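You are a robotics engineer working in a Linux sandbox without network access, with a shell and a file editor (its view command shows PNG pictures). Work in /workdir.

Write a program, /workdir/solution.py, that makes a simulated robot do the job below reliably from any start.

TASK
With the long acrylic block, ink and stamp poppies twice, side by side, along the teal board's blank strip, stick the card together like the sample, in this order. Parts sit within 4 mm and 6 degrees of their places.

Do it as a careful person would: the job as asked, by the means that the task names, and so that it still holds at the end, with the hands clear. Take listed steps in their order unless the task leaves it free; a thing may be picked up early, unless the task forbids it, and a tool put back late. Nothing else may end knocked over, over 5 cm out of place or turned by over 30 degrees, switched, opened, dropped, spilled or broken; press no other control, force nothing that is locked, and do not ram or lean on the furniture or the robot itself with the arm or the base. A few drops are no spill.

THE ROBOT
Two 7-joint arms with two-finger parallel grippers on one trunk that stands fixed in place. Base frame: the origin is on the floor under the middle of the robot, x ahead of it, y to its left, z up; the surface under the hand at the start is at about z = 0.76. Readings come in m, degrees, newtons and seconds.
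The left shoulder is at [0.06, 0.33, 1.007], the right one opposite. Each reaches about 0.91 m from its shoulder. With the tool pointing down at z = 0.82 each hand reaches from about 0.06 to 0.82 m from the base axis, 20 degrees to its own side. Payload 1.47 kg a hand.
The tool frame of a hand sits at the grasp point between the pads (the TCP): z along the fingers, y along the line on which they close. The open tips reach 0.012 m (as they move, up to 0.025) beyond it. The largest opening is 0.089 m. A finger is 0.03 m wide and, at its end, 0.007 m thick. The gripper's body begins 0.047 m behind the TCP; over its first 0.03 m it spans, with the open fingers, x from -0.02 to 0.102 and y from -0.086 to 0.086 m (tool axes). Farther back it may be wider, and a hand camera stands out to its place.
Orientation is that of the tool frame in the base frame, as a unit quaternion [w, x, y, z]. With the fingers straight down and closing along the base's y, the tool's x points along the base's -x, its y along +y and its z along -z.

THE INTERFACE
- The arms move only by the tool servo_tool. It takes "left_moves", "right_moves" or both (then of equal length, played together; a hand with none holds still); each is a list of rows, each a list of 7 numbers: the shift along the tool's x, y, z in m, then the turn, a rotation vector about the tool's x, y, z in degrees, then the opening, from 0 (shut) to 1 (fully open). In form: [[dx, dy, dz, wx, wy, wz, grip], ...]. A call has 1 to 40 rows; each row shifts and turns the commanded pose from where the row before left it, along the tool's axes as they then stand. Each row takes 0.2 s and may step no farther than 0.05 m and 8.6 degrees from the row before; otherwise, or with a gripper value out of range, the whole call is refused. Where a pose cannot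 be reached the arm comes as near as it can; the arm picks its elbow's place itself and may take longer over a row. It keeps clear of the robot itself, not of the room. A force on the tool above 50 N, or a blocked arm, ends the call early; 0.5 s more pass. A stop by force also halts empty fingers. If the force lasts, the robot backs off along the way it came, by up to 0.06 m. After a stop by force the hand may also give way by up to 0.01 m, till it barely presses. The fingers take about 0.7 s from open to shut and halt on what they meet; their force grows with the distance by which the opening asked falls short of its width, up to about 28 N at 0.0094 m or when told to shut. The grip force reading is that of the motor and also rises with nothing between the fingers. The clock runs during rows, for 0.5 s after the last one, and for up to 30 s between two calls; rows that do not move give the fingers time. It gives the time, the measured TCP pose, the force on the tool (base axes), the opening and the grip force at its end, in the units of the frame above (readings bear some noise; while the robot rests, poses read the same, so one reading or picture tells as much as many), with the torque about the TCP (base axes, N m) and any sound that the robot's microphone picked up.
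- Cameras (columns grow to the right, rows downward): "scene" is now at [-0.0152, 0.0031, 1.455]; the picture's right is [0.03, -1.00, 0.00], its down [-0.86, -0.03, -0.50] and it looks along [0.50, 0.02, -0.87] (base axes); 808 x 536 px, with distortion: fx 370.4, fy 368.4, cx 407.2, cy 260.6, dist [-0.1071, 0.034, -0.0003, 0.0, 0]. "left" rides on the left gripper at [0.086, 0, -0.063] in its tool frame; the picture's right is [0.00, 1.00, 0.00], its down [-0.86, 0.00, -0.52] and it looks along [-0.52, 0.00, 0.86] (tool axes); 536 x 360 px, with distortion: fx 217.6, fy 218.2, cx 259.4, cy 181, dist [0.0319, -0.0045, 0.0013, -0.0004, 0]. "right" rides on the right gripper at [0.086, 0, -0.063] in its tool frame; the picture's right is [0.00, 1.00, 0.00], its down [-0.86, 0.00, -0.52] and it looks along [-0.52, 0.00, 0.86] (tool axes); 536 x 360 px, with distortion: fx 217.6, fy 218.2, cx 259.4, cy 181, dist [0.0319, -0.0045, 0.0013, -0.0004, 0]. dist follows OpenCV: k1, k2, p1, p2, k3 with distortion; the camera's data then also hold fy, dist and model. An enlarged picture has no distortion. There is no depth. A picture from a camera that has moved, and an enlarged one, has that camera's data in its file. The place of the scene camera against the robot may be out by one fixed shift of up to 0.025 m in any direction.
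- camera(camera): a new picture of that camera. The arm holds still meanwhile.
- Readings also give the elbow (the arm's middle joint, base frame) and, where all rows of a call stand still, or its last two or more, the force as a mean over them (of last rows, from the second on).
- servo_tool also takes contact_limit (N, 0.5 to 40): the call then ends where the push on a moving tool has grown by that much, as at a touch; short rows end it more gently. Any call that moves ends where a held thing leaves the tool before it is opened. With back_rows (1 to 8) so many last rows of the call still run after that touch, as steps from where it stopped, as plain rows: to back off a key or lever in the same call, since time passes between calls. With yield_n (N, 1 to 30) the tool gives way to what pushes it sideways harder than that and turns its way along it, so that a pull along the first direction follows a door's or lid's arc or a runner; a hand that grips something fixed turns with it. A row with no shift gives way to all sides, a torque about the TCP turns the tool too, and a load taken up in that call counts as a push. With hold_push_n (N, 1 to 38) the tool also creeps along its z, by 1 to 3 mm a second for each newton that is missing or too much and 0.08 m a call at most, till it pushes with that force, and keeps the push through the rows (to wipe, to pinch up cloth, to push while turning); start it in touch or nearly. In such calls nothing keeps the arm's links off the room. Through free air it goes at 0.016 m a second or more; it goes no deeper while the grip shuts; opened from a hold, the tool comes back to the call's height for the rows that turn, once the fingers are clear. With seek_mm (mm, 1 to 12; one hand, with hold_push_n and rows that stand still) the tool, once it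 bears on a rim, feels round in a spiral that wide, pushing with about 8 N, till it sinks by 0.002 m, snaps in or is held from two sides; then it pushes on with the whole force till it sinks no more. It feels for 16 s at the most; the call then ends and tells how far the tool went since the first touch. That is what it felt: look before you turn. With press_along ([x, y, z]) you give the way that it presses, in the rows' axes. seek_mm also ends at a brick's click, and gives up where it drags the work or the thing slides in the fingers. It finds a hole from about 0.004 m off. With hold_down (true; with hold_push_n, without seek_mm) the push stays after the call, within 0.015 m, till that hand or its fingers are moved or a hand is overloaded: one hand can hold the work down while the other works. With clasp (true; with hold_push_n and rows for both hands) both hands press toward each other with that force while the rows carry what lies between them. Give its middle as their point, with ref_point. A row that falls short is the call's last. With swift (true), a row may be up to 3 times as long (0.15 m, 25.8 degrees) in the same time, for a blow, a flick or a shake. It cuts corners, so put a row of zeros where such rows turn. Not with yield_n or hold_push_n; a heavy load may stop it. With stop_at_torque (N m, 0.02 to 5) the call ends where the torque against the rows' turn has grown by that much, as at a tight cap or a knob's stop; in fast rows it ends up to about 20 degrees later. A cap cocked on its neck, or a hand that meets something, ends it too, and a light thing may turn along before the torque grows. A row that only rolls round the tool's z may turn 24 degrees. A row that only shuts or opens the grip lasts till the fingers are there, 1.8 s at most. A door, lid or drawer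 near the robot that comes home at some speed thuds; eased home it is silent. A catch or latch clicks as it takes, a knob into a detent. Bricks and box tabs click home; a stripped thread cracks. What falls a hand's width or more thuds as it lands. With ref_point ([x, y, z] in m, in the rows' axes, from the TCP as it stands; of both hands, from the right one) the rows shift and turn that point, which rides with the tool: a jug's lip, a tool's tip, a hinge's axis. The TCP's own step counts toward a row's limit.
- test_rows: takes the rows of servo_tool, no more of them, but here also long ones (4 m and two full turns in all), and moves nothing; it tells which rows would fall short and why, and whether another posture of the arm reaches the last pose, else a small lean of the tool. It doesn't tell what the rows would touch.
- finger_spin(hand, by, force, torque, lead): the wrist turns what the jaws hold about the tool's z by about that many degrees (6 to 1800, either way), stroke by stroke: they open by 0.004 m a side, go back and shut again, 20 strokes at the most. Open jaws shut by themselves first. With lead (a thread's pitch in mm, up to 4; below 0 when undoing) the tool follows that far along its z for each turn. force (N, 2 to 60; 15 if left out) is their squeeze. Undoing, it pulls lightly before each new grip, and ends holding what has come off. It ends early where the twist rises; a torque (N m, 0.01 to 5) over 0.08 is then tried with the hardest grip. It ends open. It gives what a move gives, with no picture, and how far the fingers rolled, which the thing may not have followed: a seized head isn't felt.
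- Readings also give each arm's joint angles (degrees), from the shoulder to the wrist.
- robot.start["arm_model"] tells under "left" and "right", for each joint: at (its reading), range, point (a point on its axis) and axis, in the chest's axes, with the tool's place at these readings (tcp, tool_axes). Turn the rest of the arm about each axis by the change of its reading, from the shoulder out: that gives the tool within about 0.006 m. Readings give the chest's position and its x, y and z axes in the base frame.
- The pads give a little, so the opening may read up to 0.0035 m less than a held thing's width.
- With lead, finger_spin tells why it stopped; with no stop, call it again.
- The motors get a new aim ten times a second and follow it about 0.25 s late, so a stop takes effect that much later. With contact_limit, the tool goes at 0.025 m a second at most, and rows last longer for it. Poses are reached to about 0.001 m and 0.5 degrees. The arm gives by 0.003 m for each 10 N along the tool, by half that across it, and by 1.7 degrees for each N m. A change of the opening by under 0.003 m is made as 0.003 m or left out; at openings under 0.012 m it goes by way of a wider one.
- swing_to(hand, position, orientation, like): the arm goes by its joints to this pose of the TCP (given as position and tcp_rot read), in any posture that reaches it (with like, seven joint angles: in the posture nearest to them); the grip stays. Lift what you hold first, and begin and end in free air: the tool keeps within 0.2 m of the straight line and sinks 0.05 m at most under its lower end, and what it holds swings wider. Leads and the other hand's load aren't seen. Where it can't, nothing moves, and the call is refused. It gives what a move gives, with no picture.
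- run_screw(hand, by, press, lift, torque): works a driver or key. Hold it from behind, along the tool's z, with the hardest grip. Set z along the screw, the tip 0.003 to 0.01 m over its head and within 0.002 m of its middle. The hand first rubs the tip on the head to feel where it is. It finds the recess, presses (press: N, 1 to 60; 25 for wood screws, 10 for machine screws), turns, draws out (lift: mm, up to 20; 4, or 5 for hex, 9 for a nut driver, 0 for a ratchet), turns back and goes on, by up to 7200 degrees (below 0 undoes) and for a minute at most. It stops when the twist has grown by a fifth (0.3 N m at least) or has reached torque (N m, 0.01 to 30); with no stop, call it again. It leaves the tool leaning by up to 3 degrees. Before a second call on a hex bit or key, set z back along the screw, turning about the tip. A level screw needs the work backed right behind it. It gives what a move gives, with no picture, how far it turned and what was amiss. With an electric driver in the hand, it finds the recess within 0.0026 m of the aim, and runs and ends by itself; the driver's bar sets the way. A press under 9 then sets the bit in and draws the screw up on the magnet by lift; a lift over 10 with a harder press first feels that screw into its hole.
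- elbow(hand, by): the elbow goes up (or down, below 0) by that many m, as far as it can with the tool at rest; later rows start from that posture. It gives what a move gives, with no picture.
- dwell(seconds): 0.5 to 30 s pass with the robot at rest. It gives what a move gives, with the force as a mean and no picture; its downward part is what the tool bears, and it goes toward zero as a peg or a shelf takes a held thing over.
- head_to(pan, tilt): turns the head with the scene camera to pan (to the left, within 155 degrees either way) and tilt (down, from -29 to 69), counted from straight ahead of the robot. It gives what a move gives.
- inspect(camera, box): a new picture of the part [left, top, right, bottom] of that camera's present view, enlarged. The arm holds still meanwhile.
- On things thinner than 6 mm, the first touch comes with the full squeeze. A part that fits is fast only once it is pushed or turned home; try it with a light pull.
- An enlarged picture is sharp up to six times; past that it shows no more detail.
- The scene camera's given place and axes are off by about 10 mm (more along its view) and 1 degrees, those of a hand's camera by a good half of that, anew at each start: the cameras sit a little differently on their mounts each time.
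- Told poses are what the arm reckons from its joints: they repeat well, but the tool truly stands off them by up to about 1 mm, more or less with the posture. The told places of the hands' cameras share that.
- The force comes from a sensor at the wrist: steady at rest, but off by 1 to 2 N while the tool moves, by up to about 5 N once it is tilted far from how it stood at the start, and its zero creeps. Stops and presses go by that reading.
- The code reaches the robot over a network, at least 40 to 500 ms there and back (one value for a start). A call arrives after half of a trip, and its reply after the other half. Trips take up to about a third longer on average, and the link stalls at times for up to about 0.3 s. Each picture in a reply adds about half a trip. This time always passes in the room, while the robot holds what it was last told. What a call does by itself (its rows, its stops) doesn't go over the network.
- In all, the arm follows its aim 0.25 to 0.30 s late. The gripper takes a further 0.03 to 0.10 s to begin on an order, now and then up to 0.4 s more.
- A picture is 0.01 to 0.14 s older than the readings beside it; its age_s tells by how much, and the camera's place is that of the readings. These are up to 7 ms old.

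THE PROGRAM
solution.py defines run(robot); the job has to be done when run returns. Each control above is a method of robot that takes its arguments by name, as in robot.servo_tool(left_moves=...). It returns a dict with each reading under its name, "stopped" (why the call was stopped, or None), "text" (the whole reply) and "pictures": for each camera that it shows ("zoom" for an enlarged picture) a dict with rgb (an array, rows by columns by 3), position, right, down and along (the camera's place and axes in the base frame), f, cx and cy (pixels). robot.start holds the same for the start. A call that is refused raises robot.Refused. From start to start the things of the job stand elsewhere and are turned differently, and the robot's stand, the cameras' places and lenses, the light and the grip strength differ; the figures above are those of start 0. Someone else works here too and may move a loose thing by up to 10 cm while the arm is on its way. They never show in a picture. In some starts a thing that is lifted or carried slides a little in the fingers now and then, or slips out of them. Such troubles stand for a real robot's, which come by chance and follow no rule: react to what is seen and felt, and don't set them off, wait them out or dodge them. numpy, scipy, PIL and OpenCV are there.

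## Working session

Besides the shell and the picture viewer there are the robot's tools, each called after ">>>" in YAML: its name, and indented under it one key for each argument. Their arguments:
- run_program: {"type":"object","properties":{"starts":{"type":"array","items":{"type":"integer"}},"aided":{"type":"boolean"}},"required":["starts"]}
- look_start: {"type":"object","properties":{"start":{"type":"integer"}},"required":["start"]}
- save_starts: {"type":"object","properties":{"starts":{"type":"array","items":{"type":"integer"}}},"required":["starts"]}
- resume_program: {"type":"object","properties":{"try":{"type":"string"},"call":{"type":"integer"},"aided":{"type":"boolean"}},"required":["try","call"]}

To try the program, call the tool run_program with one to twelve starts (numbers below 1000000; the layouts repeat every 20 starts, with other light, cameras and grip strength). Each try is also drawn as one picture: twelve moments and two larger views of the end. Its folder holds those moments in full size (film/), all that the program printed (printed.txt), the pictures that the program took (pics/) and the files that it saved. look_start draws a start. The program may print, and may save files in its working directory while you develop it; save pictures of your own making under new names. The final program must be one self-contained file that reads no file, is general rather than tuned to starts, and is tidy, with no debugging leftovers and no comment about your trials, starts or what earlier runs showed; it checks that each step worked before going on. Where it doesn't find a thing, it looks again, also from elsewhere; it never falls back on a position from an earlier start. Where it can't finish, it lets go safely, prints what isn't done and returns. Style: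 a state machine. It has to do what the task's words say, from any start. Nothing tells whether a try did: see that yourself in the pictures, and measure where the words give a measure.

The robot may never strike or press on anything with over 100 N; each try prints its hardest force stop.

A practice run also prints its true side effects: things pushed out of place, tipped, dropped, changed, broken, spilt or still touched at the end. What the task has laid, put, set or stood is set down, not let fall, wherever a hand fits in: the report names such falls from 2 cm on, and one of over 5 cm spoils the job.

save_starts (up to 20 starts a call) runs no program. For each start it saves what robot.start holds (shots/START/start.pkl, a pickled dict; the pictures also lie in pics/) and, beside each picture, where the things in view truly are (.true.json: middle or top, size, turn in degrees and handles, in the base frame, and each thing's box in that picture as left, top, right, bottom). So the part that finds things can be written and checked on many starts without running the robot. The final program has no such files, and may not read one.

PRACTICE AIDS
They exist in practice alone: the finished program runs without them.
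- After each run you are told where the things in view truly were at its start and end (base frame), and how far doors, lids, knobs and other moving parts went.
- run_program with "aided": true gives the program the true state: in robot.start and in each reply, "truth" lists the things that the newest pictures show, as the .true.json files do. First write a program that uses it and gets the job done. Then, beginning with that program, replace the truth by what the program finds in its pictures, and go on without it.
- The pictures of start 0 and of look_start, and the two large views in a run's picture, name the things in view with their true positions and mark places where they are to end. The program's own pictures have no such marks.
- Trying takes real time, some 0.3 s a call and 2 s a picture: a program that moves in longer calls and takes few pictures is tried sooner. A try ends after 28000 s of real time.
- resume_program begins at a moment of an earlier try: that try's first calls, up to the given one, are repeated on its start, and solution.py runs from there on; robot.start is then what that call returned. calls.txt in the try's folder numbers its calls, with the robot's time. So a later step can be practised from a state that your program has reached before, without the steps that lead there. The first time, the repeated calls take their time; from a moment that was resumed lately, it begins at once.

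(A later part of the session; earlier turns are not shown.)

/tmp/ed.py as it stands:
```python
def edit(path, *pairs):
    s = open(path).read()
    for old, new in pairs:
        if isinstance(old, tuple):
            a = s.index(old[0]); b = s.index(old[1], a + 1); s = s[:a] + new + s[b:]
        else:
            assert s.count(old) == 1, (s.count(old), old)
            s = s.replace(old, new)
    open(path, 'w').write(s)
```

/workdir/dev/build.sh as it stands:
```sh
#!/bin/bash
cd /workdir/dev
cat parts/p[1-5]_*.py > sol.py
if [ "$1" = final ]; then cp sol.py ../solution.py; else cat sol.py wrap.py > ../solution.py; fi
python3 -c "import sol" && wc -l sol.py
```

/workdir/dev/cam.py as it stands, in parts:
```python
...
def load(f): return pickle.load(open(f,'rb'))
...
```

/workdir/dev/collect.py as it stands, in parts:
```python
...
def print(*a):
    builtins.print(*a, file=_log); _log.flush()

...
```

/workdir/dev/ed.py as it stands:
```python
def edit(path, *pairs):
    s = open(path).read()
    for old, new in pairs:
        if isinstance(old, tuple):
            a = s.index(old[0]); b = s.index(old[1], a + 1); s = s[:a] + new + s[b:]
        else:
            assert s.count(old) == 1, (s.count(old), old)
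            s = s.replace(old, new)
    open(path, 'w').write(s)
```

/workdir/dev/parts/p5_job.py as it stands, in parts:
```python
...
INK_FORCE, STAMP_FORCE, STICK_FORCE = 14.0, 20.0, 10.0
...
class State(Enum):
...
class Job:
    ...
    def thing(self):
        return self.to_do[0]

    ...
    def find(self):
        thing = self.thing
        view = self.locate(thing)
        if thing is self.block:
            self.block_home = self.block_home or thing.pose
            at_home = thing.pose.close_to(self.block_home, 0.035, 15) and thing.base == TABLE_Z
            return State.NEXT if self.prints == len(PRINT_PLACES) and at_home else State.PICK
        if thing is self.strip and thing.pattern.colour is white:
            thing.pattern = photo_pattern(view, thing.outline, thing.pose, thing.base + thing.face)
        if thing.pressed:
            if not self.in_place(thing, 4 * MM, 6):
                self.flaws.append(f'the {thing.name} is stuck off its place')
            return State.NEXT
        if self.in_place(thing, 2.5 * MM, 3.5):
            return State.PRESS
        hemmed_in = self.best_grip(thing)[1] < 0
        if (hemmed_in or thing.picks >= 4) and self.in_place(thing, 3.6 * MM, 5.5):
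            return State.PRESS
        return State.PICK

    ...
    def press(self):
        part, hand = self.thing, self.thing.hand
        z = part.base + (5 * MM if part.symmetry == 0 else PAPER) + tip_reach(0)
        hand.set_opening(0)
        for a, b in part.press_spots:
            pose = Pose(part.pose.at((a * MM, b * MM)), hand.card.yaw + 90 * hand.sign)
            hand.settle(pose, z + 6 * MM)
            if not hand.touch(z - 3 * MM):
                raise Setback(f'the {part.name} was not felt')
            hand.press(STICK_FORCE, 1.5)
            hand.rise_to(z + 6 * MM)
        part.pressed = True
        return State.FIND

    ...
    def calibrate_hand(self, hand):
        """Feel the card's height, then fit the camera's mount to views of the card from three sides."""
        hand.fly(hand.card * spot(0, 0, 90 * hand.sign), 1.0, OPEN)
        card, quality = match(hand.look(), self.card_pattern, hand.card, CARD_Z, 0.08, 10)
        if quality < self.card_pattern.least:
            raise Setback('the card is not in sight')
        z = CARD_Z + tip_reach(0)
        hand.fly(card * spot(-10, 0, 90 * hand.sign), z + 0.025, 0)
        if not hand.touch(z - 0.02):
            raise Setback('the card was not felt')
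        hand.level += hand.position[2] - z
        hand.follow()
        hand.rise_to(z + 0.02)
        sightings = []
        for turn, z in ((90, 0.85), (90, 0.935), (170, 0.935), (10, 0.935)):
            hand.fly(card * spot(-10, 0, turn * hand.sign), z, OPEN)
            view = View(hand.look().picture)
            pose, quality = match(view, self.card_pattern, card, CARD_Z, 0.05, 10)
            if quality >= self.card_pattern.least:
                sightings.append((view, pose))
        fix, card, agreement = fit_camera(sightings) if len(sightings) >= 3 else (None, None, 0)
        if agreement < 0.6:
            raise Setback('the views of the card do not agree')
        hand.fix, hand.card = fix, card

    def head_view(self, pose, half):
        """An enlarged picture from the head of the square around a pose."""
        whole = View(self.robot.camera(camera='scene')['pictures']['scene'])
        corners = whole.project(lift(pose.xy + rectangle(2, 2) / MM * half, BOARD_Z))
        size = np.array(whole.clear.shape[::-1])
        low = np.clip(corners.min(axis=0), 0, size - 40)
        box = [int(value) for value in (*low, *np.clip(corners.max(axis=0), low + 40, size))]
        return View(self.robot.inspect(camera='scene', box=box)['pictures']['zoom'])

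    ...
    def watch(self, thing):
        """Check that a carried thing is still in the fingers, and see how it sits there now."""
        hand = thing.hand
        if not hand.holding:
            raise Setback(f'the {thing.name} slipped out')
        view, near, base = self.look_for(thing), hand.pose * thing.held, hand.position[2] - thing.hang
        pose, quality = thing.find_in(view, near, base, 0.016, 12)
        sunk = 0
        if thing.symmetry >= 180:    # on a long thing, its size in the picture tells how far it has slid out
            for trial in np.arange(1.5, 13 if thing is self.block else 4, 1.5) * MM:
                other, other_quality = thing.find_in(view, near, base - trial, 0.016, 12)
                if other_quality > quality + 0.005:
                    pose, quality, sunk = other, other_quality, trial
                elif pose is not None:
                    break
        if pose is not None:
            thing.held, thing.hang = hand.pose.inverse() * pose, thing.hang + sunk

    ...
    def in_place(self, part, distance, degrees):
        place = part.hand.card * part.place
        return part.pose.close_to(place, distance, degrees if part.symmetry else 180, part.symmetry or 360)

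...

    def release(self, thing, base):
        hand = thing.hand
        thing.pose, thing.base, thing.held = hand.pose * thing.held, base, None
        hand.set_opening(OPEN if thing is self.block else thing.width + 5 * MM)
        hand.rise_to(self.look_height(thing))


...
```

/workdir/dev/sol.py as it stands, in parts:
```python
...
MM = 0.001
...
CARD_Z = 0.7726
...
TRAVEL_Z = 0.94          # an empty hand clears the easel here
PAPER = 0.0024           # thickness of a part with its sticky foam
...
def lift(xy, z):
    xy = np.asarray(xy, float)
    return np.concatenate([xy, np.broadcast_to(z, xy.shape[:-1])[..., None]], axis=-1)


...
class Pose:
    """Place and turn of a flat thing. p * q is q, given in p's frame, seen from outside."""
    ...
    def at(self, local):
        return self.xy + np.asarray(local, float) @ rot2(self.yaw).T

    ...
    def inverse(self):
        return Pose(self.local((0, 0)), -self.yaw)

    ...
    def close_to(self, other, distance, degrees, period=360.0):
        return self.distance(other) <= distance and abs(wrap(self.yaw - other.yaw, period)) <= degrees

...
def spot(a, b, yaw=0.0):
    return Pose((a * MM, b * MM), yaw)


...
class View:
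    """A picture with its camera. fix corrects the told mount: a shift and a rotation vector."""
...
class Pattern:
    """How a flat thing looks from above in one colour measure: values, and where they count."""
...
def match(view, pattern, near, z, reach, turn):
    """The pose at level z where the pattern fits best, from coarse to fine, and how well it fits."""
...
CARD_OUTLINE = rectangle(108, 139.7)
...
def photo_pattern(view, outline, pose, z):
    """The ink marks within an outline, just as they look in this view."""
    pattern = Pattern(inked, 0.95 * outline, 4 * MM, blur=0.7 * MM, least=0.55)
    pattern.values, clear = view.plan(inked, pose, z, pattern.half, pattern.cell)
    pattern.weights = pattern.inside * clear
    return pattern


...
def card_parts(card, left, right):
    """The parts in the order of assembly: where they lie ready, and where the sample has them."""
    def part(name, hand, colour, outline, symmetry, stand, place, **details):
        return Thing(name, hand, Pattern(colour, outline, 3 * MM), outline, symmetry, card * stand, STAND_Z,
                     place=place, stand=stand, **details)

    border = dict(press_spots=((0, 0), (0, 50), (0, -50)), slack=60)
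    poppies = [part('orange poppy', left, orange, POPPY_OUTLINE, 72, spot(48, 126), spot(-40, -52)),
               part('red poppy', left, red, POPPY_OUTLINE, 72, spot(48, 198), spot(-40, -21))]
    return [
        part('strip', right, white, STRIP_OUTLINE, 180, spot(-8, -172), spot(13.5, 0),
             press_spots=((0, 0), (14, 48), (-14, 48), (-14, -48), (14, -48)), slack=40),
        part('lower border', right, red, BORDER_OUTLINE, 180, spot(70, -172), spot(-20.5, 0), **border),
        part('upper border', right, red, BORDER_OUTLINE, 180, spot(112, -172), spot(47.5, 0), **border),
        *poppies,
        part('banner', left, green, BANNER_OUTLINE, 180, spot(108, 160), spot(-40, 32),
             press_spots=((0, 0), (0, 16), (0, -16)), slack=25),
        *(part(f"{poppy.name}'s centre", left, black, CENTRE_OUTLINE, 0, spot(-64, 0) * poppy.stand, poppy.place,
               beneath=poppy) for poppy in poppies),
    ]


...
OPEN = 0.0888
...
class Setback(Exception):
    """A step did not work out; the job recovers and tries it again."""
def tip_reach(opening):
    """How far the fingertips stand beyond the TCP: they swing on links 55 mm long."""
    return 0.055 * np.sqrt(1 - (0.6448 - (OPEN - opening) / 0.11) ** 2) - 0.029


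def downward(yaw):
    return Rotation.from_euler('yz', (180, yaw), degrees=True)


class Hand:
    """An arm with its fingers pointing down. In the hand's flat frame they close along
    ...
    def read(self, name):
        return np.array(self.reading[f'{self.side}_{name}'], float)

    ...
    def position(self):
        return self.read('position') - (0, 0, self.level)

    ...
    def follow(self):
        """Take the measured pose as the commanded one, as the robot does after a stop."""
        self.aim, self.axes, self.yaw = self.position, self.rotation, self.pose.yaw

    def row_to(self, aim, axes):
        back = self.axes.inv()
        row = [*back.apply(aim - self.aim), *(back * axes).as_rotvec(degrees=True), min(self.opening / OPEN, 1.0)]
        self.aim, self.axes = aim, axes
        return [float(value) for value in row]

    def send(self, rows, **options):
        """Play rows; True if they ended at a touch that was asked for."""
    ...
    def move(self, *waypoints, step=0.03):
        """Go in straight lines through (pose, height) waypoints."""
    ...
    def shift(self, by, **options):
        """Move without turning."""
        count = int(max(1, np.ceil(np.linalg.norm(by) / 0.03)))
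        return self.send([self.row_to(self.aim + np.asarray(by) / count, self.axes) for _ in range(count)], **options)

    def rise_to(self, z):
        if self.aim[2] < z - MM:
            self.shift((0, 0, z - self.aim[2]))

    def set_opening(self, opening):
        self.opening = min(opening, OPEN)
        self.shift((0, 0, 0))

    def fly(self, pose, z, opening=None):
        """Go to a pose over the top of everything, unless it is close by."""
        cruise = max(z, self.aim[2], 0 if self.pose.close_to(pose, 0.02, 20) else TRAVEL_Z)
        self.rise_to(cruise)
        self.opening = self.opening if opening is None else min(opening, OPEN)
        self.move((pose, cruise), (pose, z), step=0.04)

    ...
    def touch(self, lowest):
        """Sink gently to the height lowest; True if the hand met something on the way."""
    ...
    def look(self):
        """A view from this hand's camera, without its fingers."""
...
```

```bash
cd /workdir; cat > dev/exp1.py <<'E'

def tr(r, w):
    return [tuple(round(v*1000) for v in t['centre']) for t in r.get('truth', []) if w in t['name']]
def run(robot):
    h = Hand(robot, 'right'); h.level = -0.0002; h.opening = 0.0
    h.follow()
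    robot.camera(camera='right')
    z = CARD_Z + PAPER + tip_reach(0)
    strip = Pose((0.3079, 0.0604))
    rng = np.random.default_rng(1)
    out = open('exp.txt', 'w')
    for i in range(60):
        force = 11
        a, b = (-14, -48) if i < 6 else (rng.uniform(-18, 18), rng.uniform(-55, 55))
        if i: h.move((Pose(strip.at((a*MM,b*MM)), -90), z + 4*MM))
        h.touch(z - 3*MM); p0 = h.position
        start = h.aim; hist = []
        for _ in range(12):
            felt = h.read('force') - h.tare
            hist.append((felt.round(1).tolist(), ((h.position-p0)*1000).round(1).tolist()))
            if felt[2] > 0.92 * force: break
            h.shift(MM * np.r_[0.12 * felt[:2], -0.3 * min(force - felt[2], 5)])
        h.reading = robot.dwell(seconds=1.5)
        h.send([h.row_to(h.aim + (start - h.aim) / left, h.axes) for left in (3, 2, 1)])
        h.rise_to(z + 4*MM)
        print(i, round(a), round(b), hist, tr(h.reading,'cream'), file=out, flush=True)
        if tr(h.reading,'cream')[0][2] > 773: print('STUCK', i, a, b, hist); break
E
cat dev/sol.py dev/exp1.py > solution.py
```

```text
(no output)
```

>>> resume_program:
  try: "012_start0"
  call: 252
  aided: true

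```text
start 0: the program ran to its end; ended at 344 s after 10 calls; force stops 0; side effects: pc strip is still touched; picture: runs/015_start0/film.png
truly, at the start (base frame, m): long acrylic block middle [0.509, -0.301, 0.772], turned 161.0 degrees; blank strip middle [0.287, -0.112, 0.78], turned -90.0 degrees; red dotted border middle [0.365, -0.112, 0.78], turned -90.0 degrees; red dotted border middle [0.407, -0.112, 0.78], turned -90.0 degrees; green banner middle [0.403, 0.22, 0.78], turned -90.0 degrees; red paper poppy middle [0.343, 0.258, 0.78], turned -90.0 degrees; orange paper poppy middle [0.343, 0.186, 0.78], turned -90.0 degrees; black poppy centre middle [0.279, 0.258, 0.781], turned -90.0 degrees; black poppy centre middle [0.279, 0.186, 0.781], turned -90.0 degrees; black ink pad middle [0.371, -0.318, 0.769], turned 0.0 degrees; poppy field cling stamp middle [0.509, -0.301, 0.762], turned -19.0 degrees; sample card easel middle [0.404, 0.06, 0.831], turned -90.0 degrees; teal layout board middle [0.335, 0.06, 0.769], turned -90.0 degrees; cream card base middle [0.295, 0.06, 0.772], turned -90.0 degrees; dragonfly cling stamp middle [0.646, 0.248, 0.767], turned -79.0 degrees; grid paper middle [0.636, 0.098, 0.763], its own corners [[0.497, 0.314, 0.763], [0.496, -0.118, 0.763], [0.775, -0.119, 0.763], [0.776, 0.313, 0.763]], 100% lying open
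truly, at the end (base frame, m): blank strip middle [0.31, 0.061, 0.778], turned -90.0 degrees; red dotted border middle [0.365, -0.112, 0.78], turned -90.0 degrees; red dotted border middle [0.407, -0.112, 0.78], turned -90.0 degrees; green banner middle [0.403, 0.22, 0.78], turned -90.0 degrees; red paper poppy middle [0.343, 0.258, 0.78], turned -90.0 degrees; orange paper poppy middle [0.343, 0.186, 0.78], turned -90.0 degrees; black poppy centre middle [0.279, 0.258, 0.781], turned -90.0 degrees; black poppy centre middle [0.279, 0.186, 0.781], turned -90.0 degrees; cream card base middle [0.295, 0.06, 0.776], turned -90.0 degrees; teal layout board middle [0.335, 0.06, 0.769], turned -90.0 degrees; sample card easel middle [0.404, 0.06, 0.831], turned -90.0 degrees; black ink pad middle [0.371, -0.315, 0.769], turned 1.0 degrees; grid paper middle [0.636, 0.098, 0.763], its own corners [[0.497, 0.314, 0.763], [0.496, -0.118, 0.763], [0.775, -0.119, 0.763], [0.776, 0.313, 0.763]], 100% lying open; white card strip middle [0.652, 0.095, 0.765], its own corners [[0.625, 0.166, 0.766], [0.622, 0.026, 0.765], [0.679, 0.025, 0.765], [0.682, 0.164, 0.766]], 100% lying open; folded white card base middle [0.654, 0.122, 0.764], its own corners [[0.603, 0.192, 0.765], [0.603, 0.052, 0.765], [0.603, 0.052, 0.764], [0.603, 0.192, 0.764]], 52% lying open; plate of the stamping platform middle [0.576, 0.62, 0.775], turned to -0.2 degrees (shut 0.0, open 108.0)
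truly, parts that move: plate of the stamping platform turns from 0 (shut) to 108 (open) degrees: -0.2 at the start, -0.2 to -0.2 on the way, -0.2 at the end
STUCK 0 -14 -48 [([0.1, -0.2, 0.6], [0.0, 0.0, 0.0]), ([-1.4, -1.9, 5.0], [0.4, 0.3, -0.2]), ([-1.9, -2.8, 7.5], [0.4, 0.3, -0.2]), ([-2.5, -1.9, 9.0], [0.4, 0.3, -0.3]), ([-1.0, -2.0, 8.8], [0.4, 0.3, -0.3]), ([-1.5, -2.8, 10.7], [0.4, 0.3, -0.4])]
```

```bash
cd /workdir; cat > dev/exp1.py <<'E'

def tr(r, w):
    return [tuple(round(v*1000) for v in t['centre']) for t in r.get('truth', []) if w in t['name']]
def run(robot):
    h = Hand(robot, 'right'); h.level = -0.0002; h.opening = 0.0
    h.follow()
    print('tilt', (h.rotation * downward(-90).inv()).as_rotvec(degrees=True).round(2))
    robot.camera(camera='right')
    z = CARD_Z + PAPER + tip_reach(0)
    for i, force in enumerate([0.3, 2, 3, 4, 5, 6, 7, 8, 9, 10, 11, 12, 14]):
        h.touch(z - 3*MM); p0 = h.position
        start = h.aim; hist = []
        for _ in range(12):
            felt = h.read('force') - h.tare
            hist.append((felt.round(1).tolist(), ((h.position-p0)*1000).round(1).tolist()))
            if felt[2] > 0.92 * force: break
            h.shift(MM * np.r_[0.12 * felt[:2], -0.3 * min(force - felt[2], 5)])
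        h.reading = robot.dwell(seconds=1.5)
        tq = h.read('ft_torque')
        h.send([h.row_to(h.aim + (start - h.aim) / left, h.axes) for left in (3, 2, 1)])
        h.rise_to(z + 4*MM)
        print(force, (p0*1000).round(1), hist[-1], tq, tr(h.reading,'cream'))
        if tr(h.reading,'cream')[0][2] > 773: print('STUCK', i); break
    else: return
    # twist while touching
    h.touch(z - 3*MM)
    h.shift((0,0,-0.0006))
    for turn in (5, 5, 5, -15, -5, -5, -5, 15):
        h.reading = robot.servo_tool(right_moves=[[0,0,0,0,0,turn/2,0]]*2)
        print(turn, (h.read('force')-h.tare).round(1), h.read('ft_torque'), [(t['centre'], t['yaw']) for t in h.reading['truth'] if 'cream' in t['name'] or 'teal' in t['name']])
    h.follow(); h.rise_to(z + 4*MM); print(tr(h.reading,'cream'))
E
cat dev/sol.py dev/exp1.py > solution.py
```

```text
(no output)
```

>>> resume_program:
  try: "012_start0"
  call: 252
  aided: true

```text
start 0: the program ran to its end; ended at 352 s after 16 calls; force stops 0; side effects: none; picture: runs/016_start0/film.png
truly, at the start (base frame, m): long acrylic block middle [0.509, -0.301, 0.772], turned 161.0 degrees; blank strip middle [0.287, -0.112, 0.78], turned -90.0 degrees; red dotted border middle [0.365, -0.112, 0.78], turned -90.0 degrees; red dotted border middle [0.407, -0.112, 0.78], turned -90.0 degrees; green banner middle [0.403, 0.22, 0.78], turned -90.0 degrees; red paper poppy middle [0.343, 0.258, 0.78], turned -90.0 degrees; orange paper poppy middle [0.343, 0.186, 0.78], turned -90.0 degrees; black poppy centre middle [0.279, 0.258, 0.781], turned -90.0 degrees; black poppy centre middle [0.279, 0.186, 0.781], turned -90.0 degrees; black ink pad middle [0.371, -0.318, 0.769], turned 0.0 degrees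; poppy field cling stamp middle [0.509, -0.301, 0.762], turned -19.0 degrees; sample card easel middle [0.404, 0.06, 0.831], turned -90.0 degrees; teal layout board middle [0.335, 0.06, 0.769], turned -90.0 degrees; cream card base middle [0.295, 0.06, 0.772], turned -90.0 degrees; dragonfly cling stamp middle [0.646, 0.248, 0.767], turned -79.0 degrees; grid paper middle [0.636, 0.098, 0.763], its own corners [[0.497, 0.314, 0.763], [0.496, -0.118, 0.763], [0.775, -0.119, 0.763], [0.776, 0.313, 0.763]], 100% lying open
truly, at the end (base frame, m): blank strip middle [0.31, 0.06, 0.774], turned -90.0 degrees; red dotted border middle [0.365, -0.112, 0.78], turned -90.0 degrees; red dotted border middle [0.407, -0.112, 0.78], turned -90.0 degrees; green banner middle [0.403, 0.22, 0.78], turned -90.0 degrees; red paper poppy middle [0.343, 0.258, 0.78], turned -90.0 degrees; orange paper poppy middle [0.343, 0.186, 0.78], turned -90.0 degrees; black poppy centre middle [0.279, 0.258, 0.781], turned -90.0 degrees; black poppy centre middle [0.279, 0.186, 0.781], turned -90.0 degrees; cream card base middle [0.295, 0.06, 0.772], turned -90.0 degrees; teal layout board middle [0.335, 0.06, 0.769], turned -90.0 degrees; sample card easel middle [0.404, 0.06, 0.831], turned -90.0 degrees; black ink pad middle [0.371, -0.315, 0.769], turned 1.0 degrees; grid paper middle [0.636, 0.098, 0.763], its own corners [[0.497, 0.314, 0.763], [0.496, -0.118, 0.763], [0.775, -0.119, 0.763], [0.776, 0.313, 0.763]], 100% lying open; white card strip middle [0.652, 0.095, 0.765], its own corners [[0.625, 0.166, 0.766], [0.622, 0.026, 0.765], [0.679, 0.025, 0.765], [0.682, 0.164, 0.766]], 100% lying open; folded white card base middle [0.654, 0.122, 0.764], its own corners [[0.603, 0.192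, 0.765], [0.603, 0.052, 0.765], [0.603, 0.052, 0.764], [0.603, 0.192, 0.764]], 52% lying open; plate of the stamping platform middle [0.576, 0.62, 0.775], turned to -0.2 degrees (shut 0.0, open 108.0)
truly, parts that move: plate of the stamping platform turns from 0 (shut) to 108 (open) degrees: -0.2 at the start, -0.2 to -0.2 on the way, -0.2 at the end
tilt [ 0.16  0.   -0.16]
0.3 [292.8  12.3 800. ] ([0.1, -0.2, 0.6], [0.0, 0.0, 0.0]) [0.01 0.01 0.03] [(295, 60, 776)]
STUCK 0
5 [ 0.4 -0.4  2.6] [ 0.   -0.01  0.04] [([0.295, 0.06, 0.772], -90.0), ([0.335, 0.06, 0.769], -90.0)]
5 [-0.6 -0.5  3. ] [0.05 0.   0.05] [([0.295, 0.06, 0.772], -90.0), ([0.335, 0.06, 0.769], -90.0)]
5 [ 0.1 -0.1  2.6] [ 0.03 -0.03  0.04] [([0.295, 0.06, 0.772], -90.0), ([0.335, 0.06, 0.769], -90.0)]
-15 [ 0.6 -1.2  2.9] [ 0.02 -0.03  0.02] [([0.295, 0.06, 0.772], -90.0), ([0.335, 0.06, 0.769], -90.0)]
-5 [ 0.3 -0.4  2.8] [ 0.02 -0.03  0.01] [([0.295, 0.06, 0.772], -90.0), ([0.335, 0.06, 0.769], -90.0)]
-5 [1.7 0.  2.6] [ 0.01 -0.05  0.03] [([0.295, 0.06, 0.772], -90.0), ([0.335, 0.06, 0.769], -90.0)]
-5 [ 0.8 -0.3  2.9] [ 0.03 -0.02  0.01] [([0.295, 0.06, 0.772], -90.0), ([0.335, 0.06, 0.769], -90.0)]
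15 [-0.3  1.   2.6] [0.04 0.01 0.02] [([0.295, 0.06, 0.772], -90.0), ([0.335, 0.06, 0.769], -90.0)]
[(295, 60, 772)]
```

```bash
cd /workdir; cat > dev/exp1.py <<'E'

def tr(r, w):
    return [tuple(round(v*1000) for v in t['centre']) for t in r.get('truth', []) if w in t['name']]
def run(robot):
    h = Hand(robot, 'right'); h.level = -0.0002; h.opening = 0.0
    h.follow()
    robot.camera(camera='right')
    strip = Pose((0.3079, 0.0604)); rng = np.random.default_rng(2)
    out = open('exp.txt', 'w')
    for name, dyaw, opening, n in (('same', 0, 0, 12), ('aligned', 0, 0, 50), ('turned', 20, 0, 50), ('open', 0, 0.004, 50), ('same', 0, 0, 12), ('same turned', 20, 0, 12)):
        h.set_opening(opening); z = CARD_Z + PAPER + tip_reach(opening); count = 0
        for i in range(n):
            a, b = (-14.5, -48) if name.startswith('same') else (rng.uniform(-18, 18), rng.uniform(-55, 55))
            h.move((Pose(strip.at((a*MM,b*MM)), -90 + dyaw + rng.uniform(-0.3, 0.3)), z + 4*MM))
            h.touch(z - 3*MM); p0 = h.position; rot = (h.rotation * downward(-90 + dyaw).inv()).as_rotvec(degrees=True).round(2)
            h.shift((0, 0, -0.8*MM)); f = (h.read('force') - h.tare).round(1)
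            h.rise_to(z + 4*MM)
            stuck = tr(h.reading,'cream')[0][2] > 773
            print(name, i, round(a), round(b), rot, f, tr(h.reading,'cream'), 'STUCK' if stuck else '', file=out, flush=True)
            count += stuck
            for k in range(3):
                if tr(h.reading,'cream')[0][2] <= 773: break
                h.touch(z - 3*MM); h.shift((0,0,-0.0006))
                if k: 
                    h.reading = robot.servo_tool(right_moves=[[0,0,0,0,0,t,opening/OPEN] for t in (4,4)]); h.follow()
                h.rise_to(z + 4*MM); print('   free', k, tr(h.reading,'cream'), file=out, flush=True)
            else:
                if tr(h.reading,'cream')[0][2] > 773: print('cannot free'); return
        print(name, count, 'of', n)
E
cat dev/sol.py dev/exp1.py > solution.py
```

```text
(no output)
```

>>> resume_program:
  try: "012_start0"
  call: 252
  aided: true

```text
start 0: the program ran to its end; ended at 1245 s after 796 calls; force stops 0; side effects: none; picture: runs/017_start0/film.png
truly, at the start (base frame, m): long acrylic block middle [0.509, -0.301, 0.772], turned 161.0 degrees; blank strip middle [0.287, -0.112, 0.78], turned -90.0 degrees; red dotted border middle [0.365, -0.112, 0.78], turned -90.0 degrees; red dotted border middle [0.407, -0.112, 0.78], turned -90.0 degrees; green banner middle [0.403, 0.22, 0.78], turned -90.0 degrees; red paper poppy middle [0.343, 0.258, 0.78], turned -90.0 degrees; orange paper poppy middle [0.343, 0.186, 0.78], turned -90.0 degrees; black poppy centre middle [0.279, 0.258, 0.781], turned -90.0 degrees; black poppy centre middle [0.279, 0.186, 0.781], turned -90.0 degrees; black ink pad middle [0.371, -0.318, 0.769], turned 0.0 degrees; poppy field cling stamp middle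 [0.509, -0.301, 0.762], turned -19.0 degrees; sample card easel middle [0.404, 0.06, 0.831], turned -90.0 degrees; teal layout board middle [0.335, 0.06, 0.769], turned -90.0 degrees; cream card base middle [0.295, 0.06, 0.772], turned -90.0 degrees; dragonfly cling stamp middle [0.646, 0.248, 0.767], turned -79.0 degrees; grid paper middle [0.636, 0.098, 0.763], its own corners [[0.497, 0.314, 0.763], [0.496, -0.118, 0.763], [0.775, -0.119, 0.763], [0.776, 0.313, 0.763]], 100% lying open
truly, at the end (base frame, m): blank strip middle [0.309, 0.061, 0.774], turned -90.0 degrees; red dotted border middle [0.365, -0.112, 0.78], turned -90.0 degrees; red dotted border middle [0.407, -0.112, 0.78], turned -90.0 degrees; green banner middle [0.403, 0.22, 0.78], turned -90.0 degrees; red paper poppy middle [0.343, 0.258, 0.78], turned -90.0 degrees; orange paper poppy middle [0.343, 0.186, 0.78], turned -90.0 degrees; black poppy centre middle [0.279, 0.258, 0.781], turned -90.0 degrees; black poppy centre middle [0.279, 0.186, 0.781], turned -90.0 degrees; cream card base middle [0.295, 0.06, 0.772], turned -90.0 degrees; teal layout board middle [0.335, 0.06, 0.769], turned -90.0 degrees; sample card easel middle [0.404, 0.06, 0.831], turned -90.0 degrees; black ink pad middle [0.371, -0.315, 0.769], turned 1.0 degrees; grid paper middle [0.636, 0.098, 0.763], its own corners [[0.497, 0.314, 0.763], [0.496, -0.118, 0.763], [0.775, -0.119, 0.763], [0.776, 0.313, 0.763]], 100% lying open; white card strip middle [0.652, 0.095, 0.765], its own corners [[0.625, 0.166, 0.766], [0.622, 0.026, 0.765], [0.679, 0.025, 0.765], [0.682, 0.164, 0.766]], 100% lying open; folded white card base middle [0.654, 0.122, 0.764], its own corners [[0.603, 0.192, 0.765], [0.603, 0.052, 0.765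], [0.603, 0.052, 0.764], [0.603, 0.192, 0.764]], 52% lying open; plate of the stamping platform middle [0.576, 0.62, 0.775], turned to -0.2 degrees (shut 0.0, open 108.0)
truly, parts that move: plate of the stamping platform turns from 0 (shut) to 108 (open) degrees: -0.2 at the start, -0.2 to -0.2 on the way, -0.2 at the end
same 0 of 12
aligned 1 of 50
turned 1 of 50
open 1 of 50
same 0 of 12
same turned 1 of 12
```

```bash
cd /workdir; grep -B1 -A3 STUCK runs/017_start0/exp.txt
```

```text
aligned 45 11 -42 [-0.32  0.16  0.4 ] [1.2 0.1 2.1] [(295, 60, 772)] 
aligned 46 16 -28 [0.16 0.16 0.4 ] [-0.4 -0.5  2.6] [(295, 60, 774)] STUCK
   free 0 [(295, 60, 774)]
   free 1 [(295, 60, 772)]
aligned 47 -5 22 [ 0.08 -0.24 -0.16] [-0.8 -0.8  2.8] [(295, 60, 772)] 
--
turned 5 6 -1 [-0.1  -0.35  0.27] [-0.3 -0.4  2.5] [(295, 60, 772)] 
turned 6 9 42 [ 0.38  0.15 -0.21] [-0.6 -0.3  2.4] [(295, 60, 774)] STUCK
   free 0 [(295, 60, 774)]
   free 1 [(295, 60, 772)]
turned 7 -11 -48 [-0.07 -0.09  0.62] [-0.4 -0.7  2.6] [(295, 60, 772)] 
--
open 17 4 16 [-0.24  0.24  0.16] [-0.1 -0.2  2.1] [(295, 60, 772)] 
open 18 9 42 [0.32 0.16 0.08] [-0.1 -1.1  4.4] [(295, 60, 774)] STUCK
   free 0 [(295, 60, 774)]
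   free 1 [(295, 60, 772)]
open 19 -9 -37 [-0.08 -0.08  0.08] [-0.4  0.1  2.7] [(295, 60, 772)] 
--
same turned 9 -14 -48 [0.04 0.25 0.2 ] [-0.5 -0.7  2.7] [(295, 60, 772)] 
same turned 10 -14 -48 [-0.04 -0.25  0.2 ] [-0.4 -0.6  2.7] [(295, 60, 775)] STUCK
   free 0 [(295, 60, 775)]
   free 1 [(295, 60, 772)]
same turned 11 -14 -48 [-0.03  0.16 -0.21] [-0.5 -0.6  2.5] [(295, 60, 772)] 
```

```bash
cd /workdir; cat > dev/exp1.py <<'E'

def tr(r, w):
    return [tuple(round(v*1000) for v in t['centre']) for t in r.get('truth', []) if w in t['name']]
def run(robot):
    h = Hand(robot, 'right'); h.level = -0.0002; h.opening = 0.0
    h.follow()
    robot.camera(camera='right')
    strip = Pose((0.3079, 0.0604)); rng = np.random.default_rng(3)
    out = open('exp.txt', 'w')
    for name, tilt, n in (('tilt y', (0, 6, 0), 200), ('tilt x', (6, 0, 0), 200), ('flat', (0, 0, 0), 150)):
        z = CARD_Z + PAPER + tip_reach(0); count = 0
        axes = downward(-90) * Rotation.from_rotvec(tilt, degrees=True)
        h.rise_to(z + 6*MM)
        h.send([h.row_to(lift(strip.xy, z + 6*MM), h.axes)]*1)
        h.send([h.row_to(h.aim, downward(-90)), h.row_to(h.aim, axes)])
        h.touch(z - 3*MM); z = h.position[2]; h.rise_to(z + 4*MM); print(name, 'touch', z)
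        for i in range(n):
            a, b = rng.uniform(-14, 14), rng.uniform(-20, 20)
            p = strip.at((a*MM, b*MM)); ax = axes * Rotation.from_rotvec((0, 0, rng.uniform(-1, 1)), degrees=True)
            h.send([h.row_to(lift(p, zz), ax) for zz in (z + 4*MM, z + 3*MM, z + 1*MM, z - 0.5*MM, z - 1.5*MM, z - 1.5*MM, z - 1.5*MM, z + 4*MM)])
            stuck = tr(h.reading,'cream')[0][2] > 773
            print(name, i, round(a), round(b), tr(h.reading,'cream'), 'STUCK' if stuck else '', file=out, flush=True)
            count += stuck
            for k in range(3):
                if tr(h.reading,'cream')[0][2] <= 773: break
                h.touch(z - 3*MM); h.shift((0,0,-0.0006))
                h.send([h.row_to(h.aim, Rotation.from_rotvec((0,0,4), degrees=True) * h.axes) for _ in range(2)])
                h.rise_to(z + 4*MM); print('   free', k, tr(h.reading,'cream'), file=out, flush=True)
                if tr(h.reading,'cream')[0][2] <= 773: h.send([h.row_to(h.aim, Rotation.from_rotvec((0,0,-4), degrees=True) * h.axes) for _ in range(2*k+2)])
            else:
                if tr(h.reading,'cream')[0][2] > 773: print('cannot free'); return
        print(name, count, 'of', n)
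E
cat dev/sol.py dev/exp1.py > solution.py
```

```text
(no output)
```

>>> resume_program:
  try: "012_start0"
  call: 252
  aided: true

```text
start 0: the program crashed; ended at 333 s after 2 calls; force stops 0; side effects: none; picture: runs/018_start0/film.png
truly, at the start (base frame, m): long acrylic block middle [0.509, -0.301, 0.772], turned 161.0 degrees; blank strip middle [0.287, -0.112, 0.78], turned -90.0 degrees; red dotted border middle [0.365, -0.112, 0.78], turned -90.0 degrees; red dotted border middle [0.407, -0.112, 0.78], turned -90.0 degrees; green banner middle [0.403, 0.22, 0.78], turned -90.0 degrees; red paper poppy middle [0.343, 0.258, 0.78], turned -90.0 degrees; orange paper poppy middle [0.343, 0.186, 0.78], turned -90.0 degrees; black poppy centre middle [0.279, 0.258, 0.781], turned -90.0 degrees; black poppy centre middle [0.279, 0.186, 0.781], turned -90.0 degrees; black ink pad middle [0.371, -0.318, 0.769], turned 0.0 degrees; poppy field cling stamp middle [0.509, -0.301, 0.762], turned -19.0 degrees; sample card easel middle [0.404, 0.06, 0.831], turned -90.0 degrees; teal layout board middle [0.335, 0.06, 0.769], turned -90.0 degrees; cream card base middle [0.295, 0.06, 0.772], turned -90.0 degrees; dragonfly cling stamp middle [0.646, 0.248, 0.767], turned -79.0 degrees; grid paper middle [0.636, 0.098, 0.763], its own corners [[0.497, 0.314, 0.763], [0.496, -0.118, 0.763], [0.775, -0.119, 0.763], [0.776, 0.313, 0.763]], 100% lying open
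truly, at the end (base frame, m): blank strip middle [0.309, 0.06, 0.774], turned -90.0 degrees; red dotted border middle [0.365, -0.112, 0.78], turned -90.0 degrees; red dotted border middle [0.407, -0.112, 0.78], turned -90.0 degrees; green banner middle [0.403, 0.22, 0.78], turned -90.0 degrees; red paper poppy middle [0.343, 0.258, 0.78], turned -90.0 degrees; orange paper poppy middle [0.343, 0.186, 0.78], turned -90.0 degrees; black poppy centre middle [0.279, 0.258, 0.781], turned -90.0 degrees; black poppy centre middle [0.279, 0.186, 0.781], turned -90.0 degrees; cream card base middle [0.295, 0.06, 0.772], turned -90.0 degrees; teal layout board middle [0.335, 0.06, 0.769], turned -90.0 degrees; sample card easel middle [0.404, 0.06, 0.831], turned -90.0 degrees; black ink pad middle [0.371, -0.315, 0.769], turned 1.0 degrees; grid paper middle [0.636, 0.098, 0.763], its own corners [[0.497, 0.314, 0.763], [0.496, -0.118, 0.763], [0.775, -0.119, 0.763], [0.776, 0.313, 0.763]], 100% lying open; white card strip middle [0.652, 0.095, 0.765], its own corners [[0.625, 0.166, 0.766], [0.622, 0.026, 0.765], [0.679, 0.025, 0.765], [0.682, 0.164, 0.766]], 100% lying open; folded white card base middle [0.654, 0.122, 0.764], its own corners [[0.603, 0.192, 0.765], [0.603, 0.052, 0.765], [0.603, 0.052, 0.764], [0.603, 0.192, 0.764]], 52% lying open; plate of the stamping platform middle [0.576, 0.62, 0.775], turned to -0.2 degrees (shut 0.0, open 108.0)
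truly, parts that move: plate of the stamping platform turns from 0 (shut) to 108 (open) degrees: -0.2 at the start, -0.2 to -0.2 on the way, -0.2 at the end
Traceback (most recent call last):
  File "solution.py", line 1140, in run
    h.send([h.row_to(lift(strip.xy, z + 6*MM), h.axes)]*1)
    ~~~~~~^^^^^^^^^^^^^^^^^^^^^^^^^^^^^^^^^^^^^^^^^^^^^^^^
  File "solution.py", line 532, in send
    self.reading = self.robot.servo_tool(**{f'{self.side}_moves': rows}, **options)
                   ~~~~~~~~~~~~~~~~~~~~~^^^^^^^^^^^^^^^^^^^^^^^^^^^^^^^^^^^^^^^^^^^
Refused: row 1 steps farther than a row can; nothing moved
```

```bash
cd /workdir; sed -i 's/h.send(\[h.row_to(lift(strip.xy, z + 6\*MM), h.axes)\]\*1)/h.move((Pose(strip.xy, -90), z + 6*MM))/' dev/exp1.py; cat dev/sol.py dev/exp1.py > solution.py
```

```text
(no output)
```

>>> resume_program:
  try: "012_start0"
  call: 252
  aided: true

```text
start 0: the program ran to its end; ended at 1693 s after 582 calls; force stops 0; side effects: none; picture: runs/019_start0/film.png
truly, at the start (base frame, m): long acrylic block middle [0.509, -0.301, 0.772], turned 161.0 degrees; blank strip middle [0.287, -0.112, 0.78], turned -90.0 degrees; red dotted border middle [0.365, -0.112, 0.78], turned -90.0 degrees; red dotted border middle [0.407, -0.112, 0.78], turned -90.0 degrees; green banner middle [0.403, 0.22, 0.78], turned -90.0 degrees; red paper poppy middle [0.343, 0.258, 0.78], turned -90.0 degrees; orange paper poppy middle [0.343, 0.186, 0.78], turned -90.0 degrees; black poppy centre middle [0.279, 0.258, 0.781], turned -90.0 degrees; black poppy centre middle [0.279, 0.186, 0.781], turned -90.0 degrees; black ink pad middle [0.371, -0.318, 0.769], turned 0.0 degrees; poppy field cling stamp middle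 [0.509, -0.301, 0.762], turned -19.0 degrees; sample card easel middle [0.404, 0.06, 0.831], turned -90.0 degrees; teal layout board middle [0.335, 0.06, 0.769], turned -90.0 degrees; cream card base middle [0.295, 0.06, 0.772], turned -90.0 degrees; dragonfly cling stamp middle [0.646, 0.248, 0.767], turned -79.0 degrees; grid paper middle [0.636, 0.098, 0.763], its own corners [[0.497, 0.314, 0.763], [0.496, -0.118, 0.763], [0.775, -0.119, 0.763], [0.776, 0.313, 0.763]], 100% lying open
truly, at the end (base frame, m): long acrylic block middle [0.509, -0.301, 0.772], turned 161.0 degrees; blank strip middle [0.309, 0.061, 0.774], turned -90.0 degrees; red dotted border middle [0.365, -0.112, 0.78], turned -90.0 degrees; red dotted border middle [0.407, -0.112, 0.78], turned -90.0 degrees; green banner middle [0.403, 0.22, 0.78], turned -90.0 degrees; red paper poppy middle [0.343, 0.258, 0.78], turned -90.0 degrees; orange paper poppy middle [0.343, 0.186, 0.78], turned -90.0 degrees; black poppy centre middle [0.279, 0.258, 0.781], turned -90.0 degrees; black poppy centre middle [0.279, 0.186, 0.781], turned -90.0 degrees; cream card base middle [0.295, 0.061, 0.772], turned -90.0 degrees; teal layout board middle [0.335, 0.06, 0.769], turned -90.0 degrees; sample card easel middle [0.404, 0.06, 0.831], turned -90.0 degrees; grid paper middle [0.636, 0.098, 0.763], its own corners [[0.497, 0.314, 0.763], [0.496, -0.118, 0.763], [0.775, -0.119, 0.763], [0.776, 0.313, 0.763]], 100% lying open; white card strip middle [0.652, 0.095, 0.765], its own corners [[0.625, 0.166, 0.766], [0.622, 0.026, 0.765], [0.679, 0.025, 0.765], [0.682, 0.164, 0.766]], 100% lying open; black ink pad middle [0.371, -0.315, 0.769], turned 1.0 degrees; folded white card base middle [0.654,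 0.122, 0.764], its own corners [[0.603, 0.192, 0.765], [0.603, 0.052, 0.765], [0.603, 0.052, 0.764], [0.603, 0.192, 0.764]], 52% lying open
truly, parts that move: plate of the stamping platform turns from 0 (shut) to 108 (open) degrees: -0.2 at the start, -0.2 to -0.2 on the way, -0.2 at the end
tilt y touch 0.8014
tilt y 3 of 200
tilt x touch 0.8006
tilt x 0 of 200
flat touch 0.8001
flat 0 of 150
```

```bash
cd /workdir; grep -B1 -A2 STUCK runs/019_start0/exp.txt
```

```text
tilt y 56 -2 14 [(295, 60, 772)] 
tilt y 57 5 -4 [(295, 59, 775)] STUCK
   free 0 [(295, 60, 773)]
tilt y 58 6 -8 [(295, 60, 773)] 
--
tilt y 60 0 -14 [(295, 60, 772)] 
tilt y 61 10 3 [(295, 60, 774)] STUCK
   free 0 [(295, 60, 772)]
tilt y 62 -14 -6 [(295, 60, 772)] 
--
tilt y 156 -6 8 [(295, 60, 772)] 
tilt y 157 -9 -20 [(295, 59, 775)] STUCK
   free 0 [(295, 60, 772)]
tilt y 158 12 -18 [(295, 60, 772)] 
```

```bash
cd /workdir/dev/parts; PYTHONPATH=.. python3 - <<'E'
from ed import edit
edit('p3_things.py',
 ("blur=0.7 * MM, least=0.55)", "blur=0.7 * MM, least=0.7)"),
 ("press_spots=((0, 0), (14, 48), (-14, 48), (-14, -48), (14, -48)), slack=40)", "press_spots=((0, 0), (0, 50), (0, -50)), slack=40)"),
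)
edit('p5_job.py',
 ("""            hand.press(STICK_FORCE, 1.5)
            hand.rise_to(z + 6 * MM)
        part.pressed = True
""", """            hand.press(STICK_FORCE, 1.5)
            part.pressed = True
            self.lift_off(hand)
"""),
 ("""        if thing.pressed:
            if not self.in_place(thing, 4 * MM, 6):""", """        if thing.picks and self.card_has_moved(thing.hand, view):
            return State.FIND
        if thing.pressed:
            if not self.in_place(thing, 4 * MM, 6):"""),
 ("""        z = CARD_Z + tip_reach(0)
        hand.fly(card * spot(-10, 0, 90 * hand.sign), z + 0.025, 0)""", """        hand.card, z = card, CARD_Z + tip_reach(0)
        hand.fly(card * spot(-10, 0, 90 * hand.sign), z + 0.025, 0)"""),
 ("""        hand.rise_to(z + 0.02)
        sightings = []""", """        self.lift_off(hand)
        sightings = []"""),
 ("""    def head_view(self, pose, half):""", '''    def card_has_moved(self, hand, view):
        """Check the card's pose in a view. If it has moved, find it and move the parts along."""
        old = hand.card
        card, quality = match(view, self.card_pattern, old, CARD_Z, 10 * MM, 4)
        if quality >= self.card_pattern.least and card.close_to(old, 3 * MM, 2):
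            return False
        card = old
        for reach, turn in ((0.12, 30), (0.02, 5)):
            hand.fly(card * spot(-10, 0, 90 * hand.sign), TRAVEL_Z)
            card, quality = match(hand.look(), self.card_pattern, card, CARD_Z, reach, turn)
        if quality < self.card_pattern.least:
            raise Setback('the card is not in sight')
        if card.close_to(old, 1.5 * MM, 1):
            return False
        for moved in (self.left, self.right):
            moved.card = card * old.inverse() * moved.card
        for part in self.parts:
            if part is not self.thing:
                part.pose = card * old.inverse() * part.pose
        return True

    def head_view(self, pose, half):'''),
 ("""        sunk = 0
        if thing.symmetry >= 180:    # on a long thing, its size in the picture tells how far it has slid out
            for trial in np.arange(1.5, 13 if thing is self.block else 4, 1.5) * MM:""",
  """        sunk = 0
        if thing is self.block:      # the label's size in the picture tells how far it has slid out
            for trial in np.arange(1.5, 13, 1.5) * MM:"""),
 ("""    def release(self, thing, base):""", '''    def lift_off(self, hand):
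        """Raise the fingertips from the card; if it clings to them, set it down and twist them free."""
        z = hand.position[2]
        for _ in range(4):
            hand.rise_to(z + 15 * MM)
            view = hand.look()
            resting, clinging = (match(view, self.card_pattern, hand.card, level, 10 * MM, 3)[1]
                                 for level in (CARD_Z, CARD_Z + 14 * MM))
            if resting > clinging:
                return
            hand.touch(z - 3 * MM)
            hand.shift((0, 0, -0.6 * MM))
            hand.move((hand.pose * Pose(yaw=8), hand.aim[2]))
        raise Setback('the card clings to the fingers')

    def release(self, thing, base):'''),
)
E
cd /workdir; dev/build.sh; python3 - <<'E'
import sys; sys.path.insert(0,'/workdir/dev')
from sol import *
import json, pickle
from PIL import Image
cal=pickle.load(open('/workdir/runs/012_start0/cal.pkl','rb')); fix,level,card=cal['right']; card=Pose(*card)
def pic(p):
    d=json.load(open(p+'.json')); d['rgb']=np.array(Image.open(p+'.png').convert('RGB')); d['position']=np.subtract(d['position'],(0,0,level)); return View(d,fix)
P=Pattern(pale, CARD_OUTLINE, 8 * MM, 0.5 * MM, least=0.45)
import glob
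fs=sorted(glob.glob('/workdir/runs/012_start0/pics/*right.png'))
print(card.xy,card.yaw)
for f in ['/workdir/runs/013_start0/pics/306_right.png']+[f for f in fs if 225<int(f.split('/')[-1][:3])<260]:
    v=pic(f[:-4])
    out=[]
    for lv in (0,5,14):
        p,q=match(v,P,card,CARD_Z+lv*MM,10*MM,3); r=card.inverse()*p; out.append(f'{lv}: {np.round(r.xy*1000,1)} {r.yaw:.1f} q{q:.2f}')
    print(f[-14:],v.origin.round(3),out)
E
```

```text
1164 sol.py
[0.29375105 0.05967608] -0.031478592265153156
/306_right.png [0.302 0.102 0.872] ['0: [ 1.6 -7.3] -1.0 q0.63', '5: [ 0.5 -0.7] 0.0 q0.70', '14: [-7.6 10.3] -1.6 q0.63']
/229_right.png [ 0.293 -0.023  0.876] ['0: [-0.6 -7. ] 0.2 q0.07', '5: [ 2.4 -7.5] 0.2 q0.07', '14: [ 6.8 -8.8] 0.0 q0.04']
/232_right.png [0.317 0.149 0.875] ['0: [0.  0.5] 0.0 q0.62', '5: [3.8 1.3] 0.0 q0.50', '14: [-8.1  3.3] -2.4 q0.61']
/240_right.png [0.315 0.149 0.897] ['0: [0. 0.] -0.4 q0.86', '5: [1.3 3. ] -1.8 q0.69', '14: [-8.3  2.8] -0.2 q0.41']
```

>>> run_program:
  starts: [0]
  aided: true

```text
start 0: the program ran to its end; ended at 464 s after 337 calls; force stops 0; side effects: none; picture: runs/020_start0/film.png
truly, at the start (base frame, m): long acrylic block middle [0.509, -0.301, 0.772], turned 161.0 degrees; blank strip middle [0.287, -0.112, 0.78], turned -90.0 degrees; red dotted border middle [0.365, -0.112, 0.78], turned -90.0 degrees; red dotted border middle [0.407, -0.112, 0.78], turned -90.0 degrees; green banner middle [0.403, 0.22, 0.78], turned -90.0 degrees; red paper poppy middle [0.343, 0.258, 0.78], turned -90.0 degrees; orange paper poppy middle [0.343, 0.186, 0.78], turned -90.0 degrees; black poppy centre middle [0.279, 0.258, 0.781], turned -90.0 degrees; black poppy centre middle [0.279,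 0.186, 0.781], turned -90.0 degrees; black ink pad middle [0.371, -0.318, 0.769], turned 0.0 degrees; poppy field cling stamp middle [0.509, -0.301, 0.762], turned -19.0 degrees; sample card easel middle [0.404, 0.06, 0.831], turned -90.0 degrees; teal layout board middle [0.335, 0.06, 0.769], turned -90.0 degrees; cream card base middle [0.295, 0.06, 0.772], turned -90.0 degrees; dragonfly cling stamp middle [0.646, 0.248, 0.767], turned -79.0 degrees; grid paper middle [0.636, 0.098, 0.763], its own corners [[0.497, 0.314, 0.763], [0.496, -0.118, 0.763], [0.775, -0.119, 0.763], [0.776, 0.313, 0.763]], 100% lying open
truly, at the end (base frame, m): long acrylic block middle [0.509, -0.3, 0.772], turned 160.0 degrees; blank strip middle [0.314, -0.039, 0.779], turned -88.0 degrees; red dotted border middle [0.365, -0.112, 0.78], turned -90.0 degrees; red dotted border middle [0.407, -0.112, 0.78], turned -90.0 degrees; green banner middle [0.403, 0.22, 0.78], turned -90.0 degrees; red paper poppy middle [0.343, 0.258, 0.78], turned -90.0 degrees; orange paper poppy middle [0.343, 0.186, 0.78], turned -90.0 degrees; black poppy centre middle [0.279, 0.258, 0.781], turned -90.0 degrees; black poppy centre middle [0.279, 0.186, 0.781], turned -90.0 degrees; stamp cleaner spray trigger middle [0.498, -0.62, 0.94], turned to -0.0 degrees (shut 0.0, open 20.0); stamp cleaner spray middle [0.525, -0.635, 0.872], turned -30.0 degrees; black ink pad middle [0.372, -0.316, 0.769], turned 0.0 degrees; stamp scrub pad middle [0.545, -0.5, 0.767], turned -93.0 degrees; plate of the stamping platform middle [0.576, 0.62, 0.775], turned to -0.2 degrees (shut 0.0, open 108.0); butterfly cling stamp middle [0.58, 0.62, 0.77], turned 90.0 degrees; poppy field cling stamp middle [0.509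, -0.3, 0.762], turned -20.0 degrees
truly, parts that move: plate of the stamping platform turns from 0 (shut) to 108 (open) degrees: -0.2 at the start, -0.2 to -0.2 on the way, -0.2 at the end; stamp cleaner spray trigger turns from 0 (shut) to 20 (open) degrees: -0 at the start, -0 to -0 on the way, -0 at the end
lay: stopped in row 7 (right hand): the held thing left the tool; the commanded pose is now the measured one
pick: the fingers missed the strip
pick: the fingers missed the strip
pick: the fingers landed on something at the strip
pick: the fingers missed the strip
pick: the fingers missed the strip
pick: the fingers landed on something at the strip
pick: the fingers missed the strip
Not done: the strip is not stuck on; the lower border is not stuck on; the upper border is not stuck on; the orange poppy is not stuck on; the red poppy is not stuck on; the banner is not stuck on; the orange poppy's centre is not stuck on; the red poppy's centre is not stuck on; print 1 is off its place.
```

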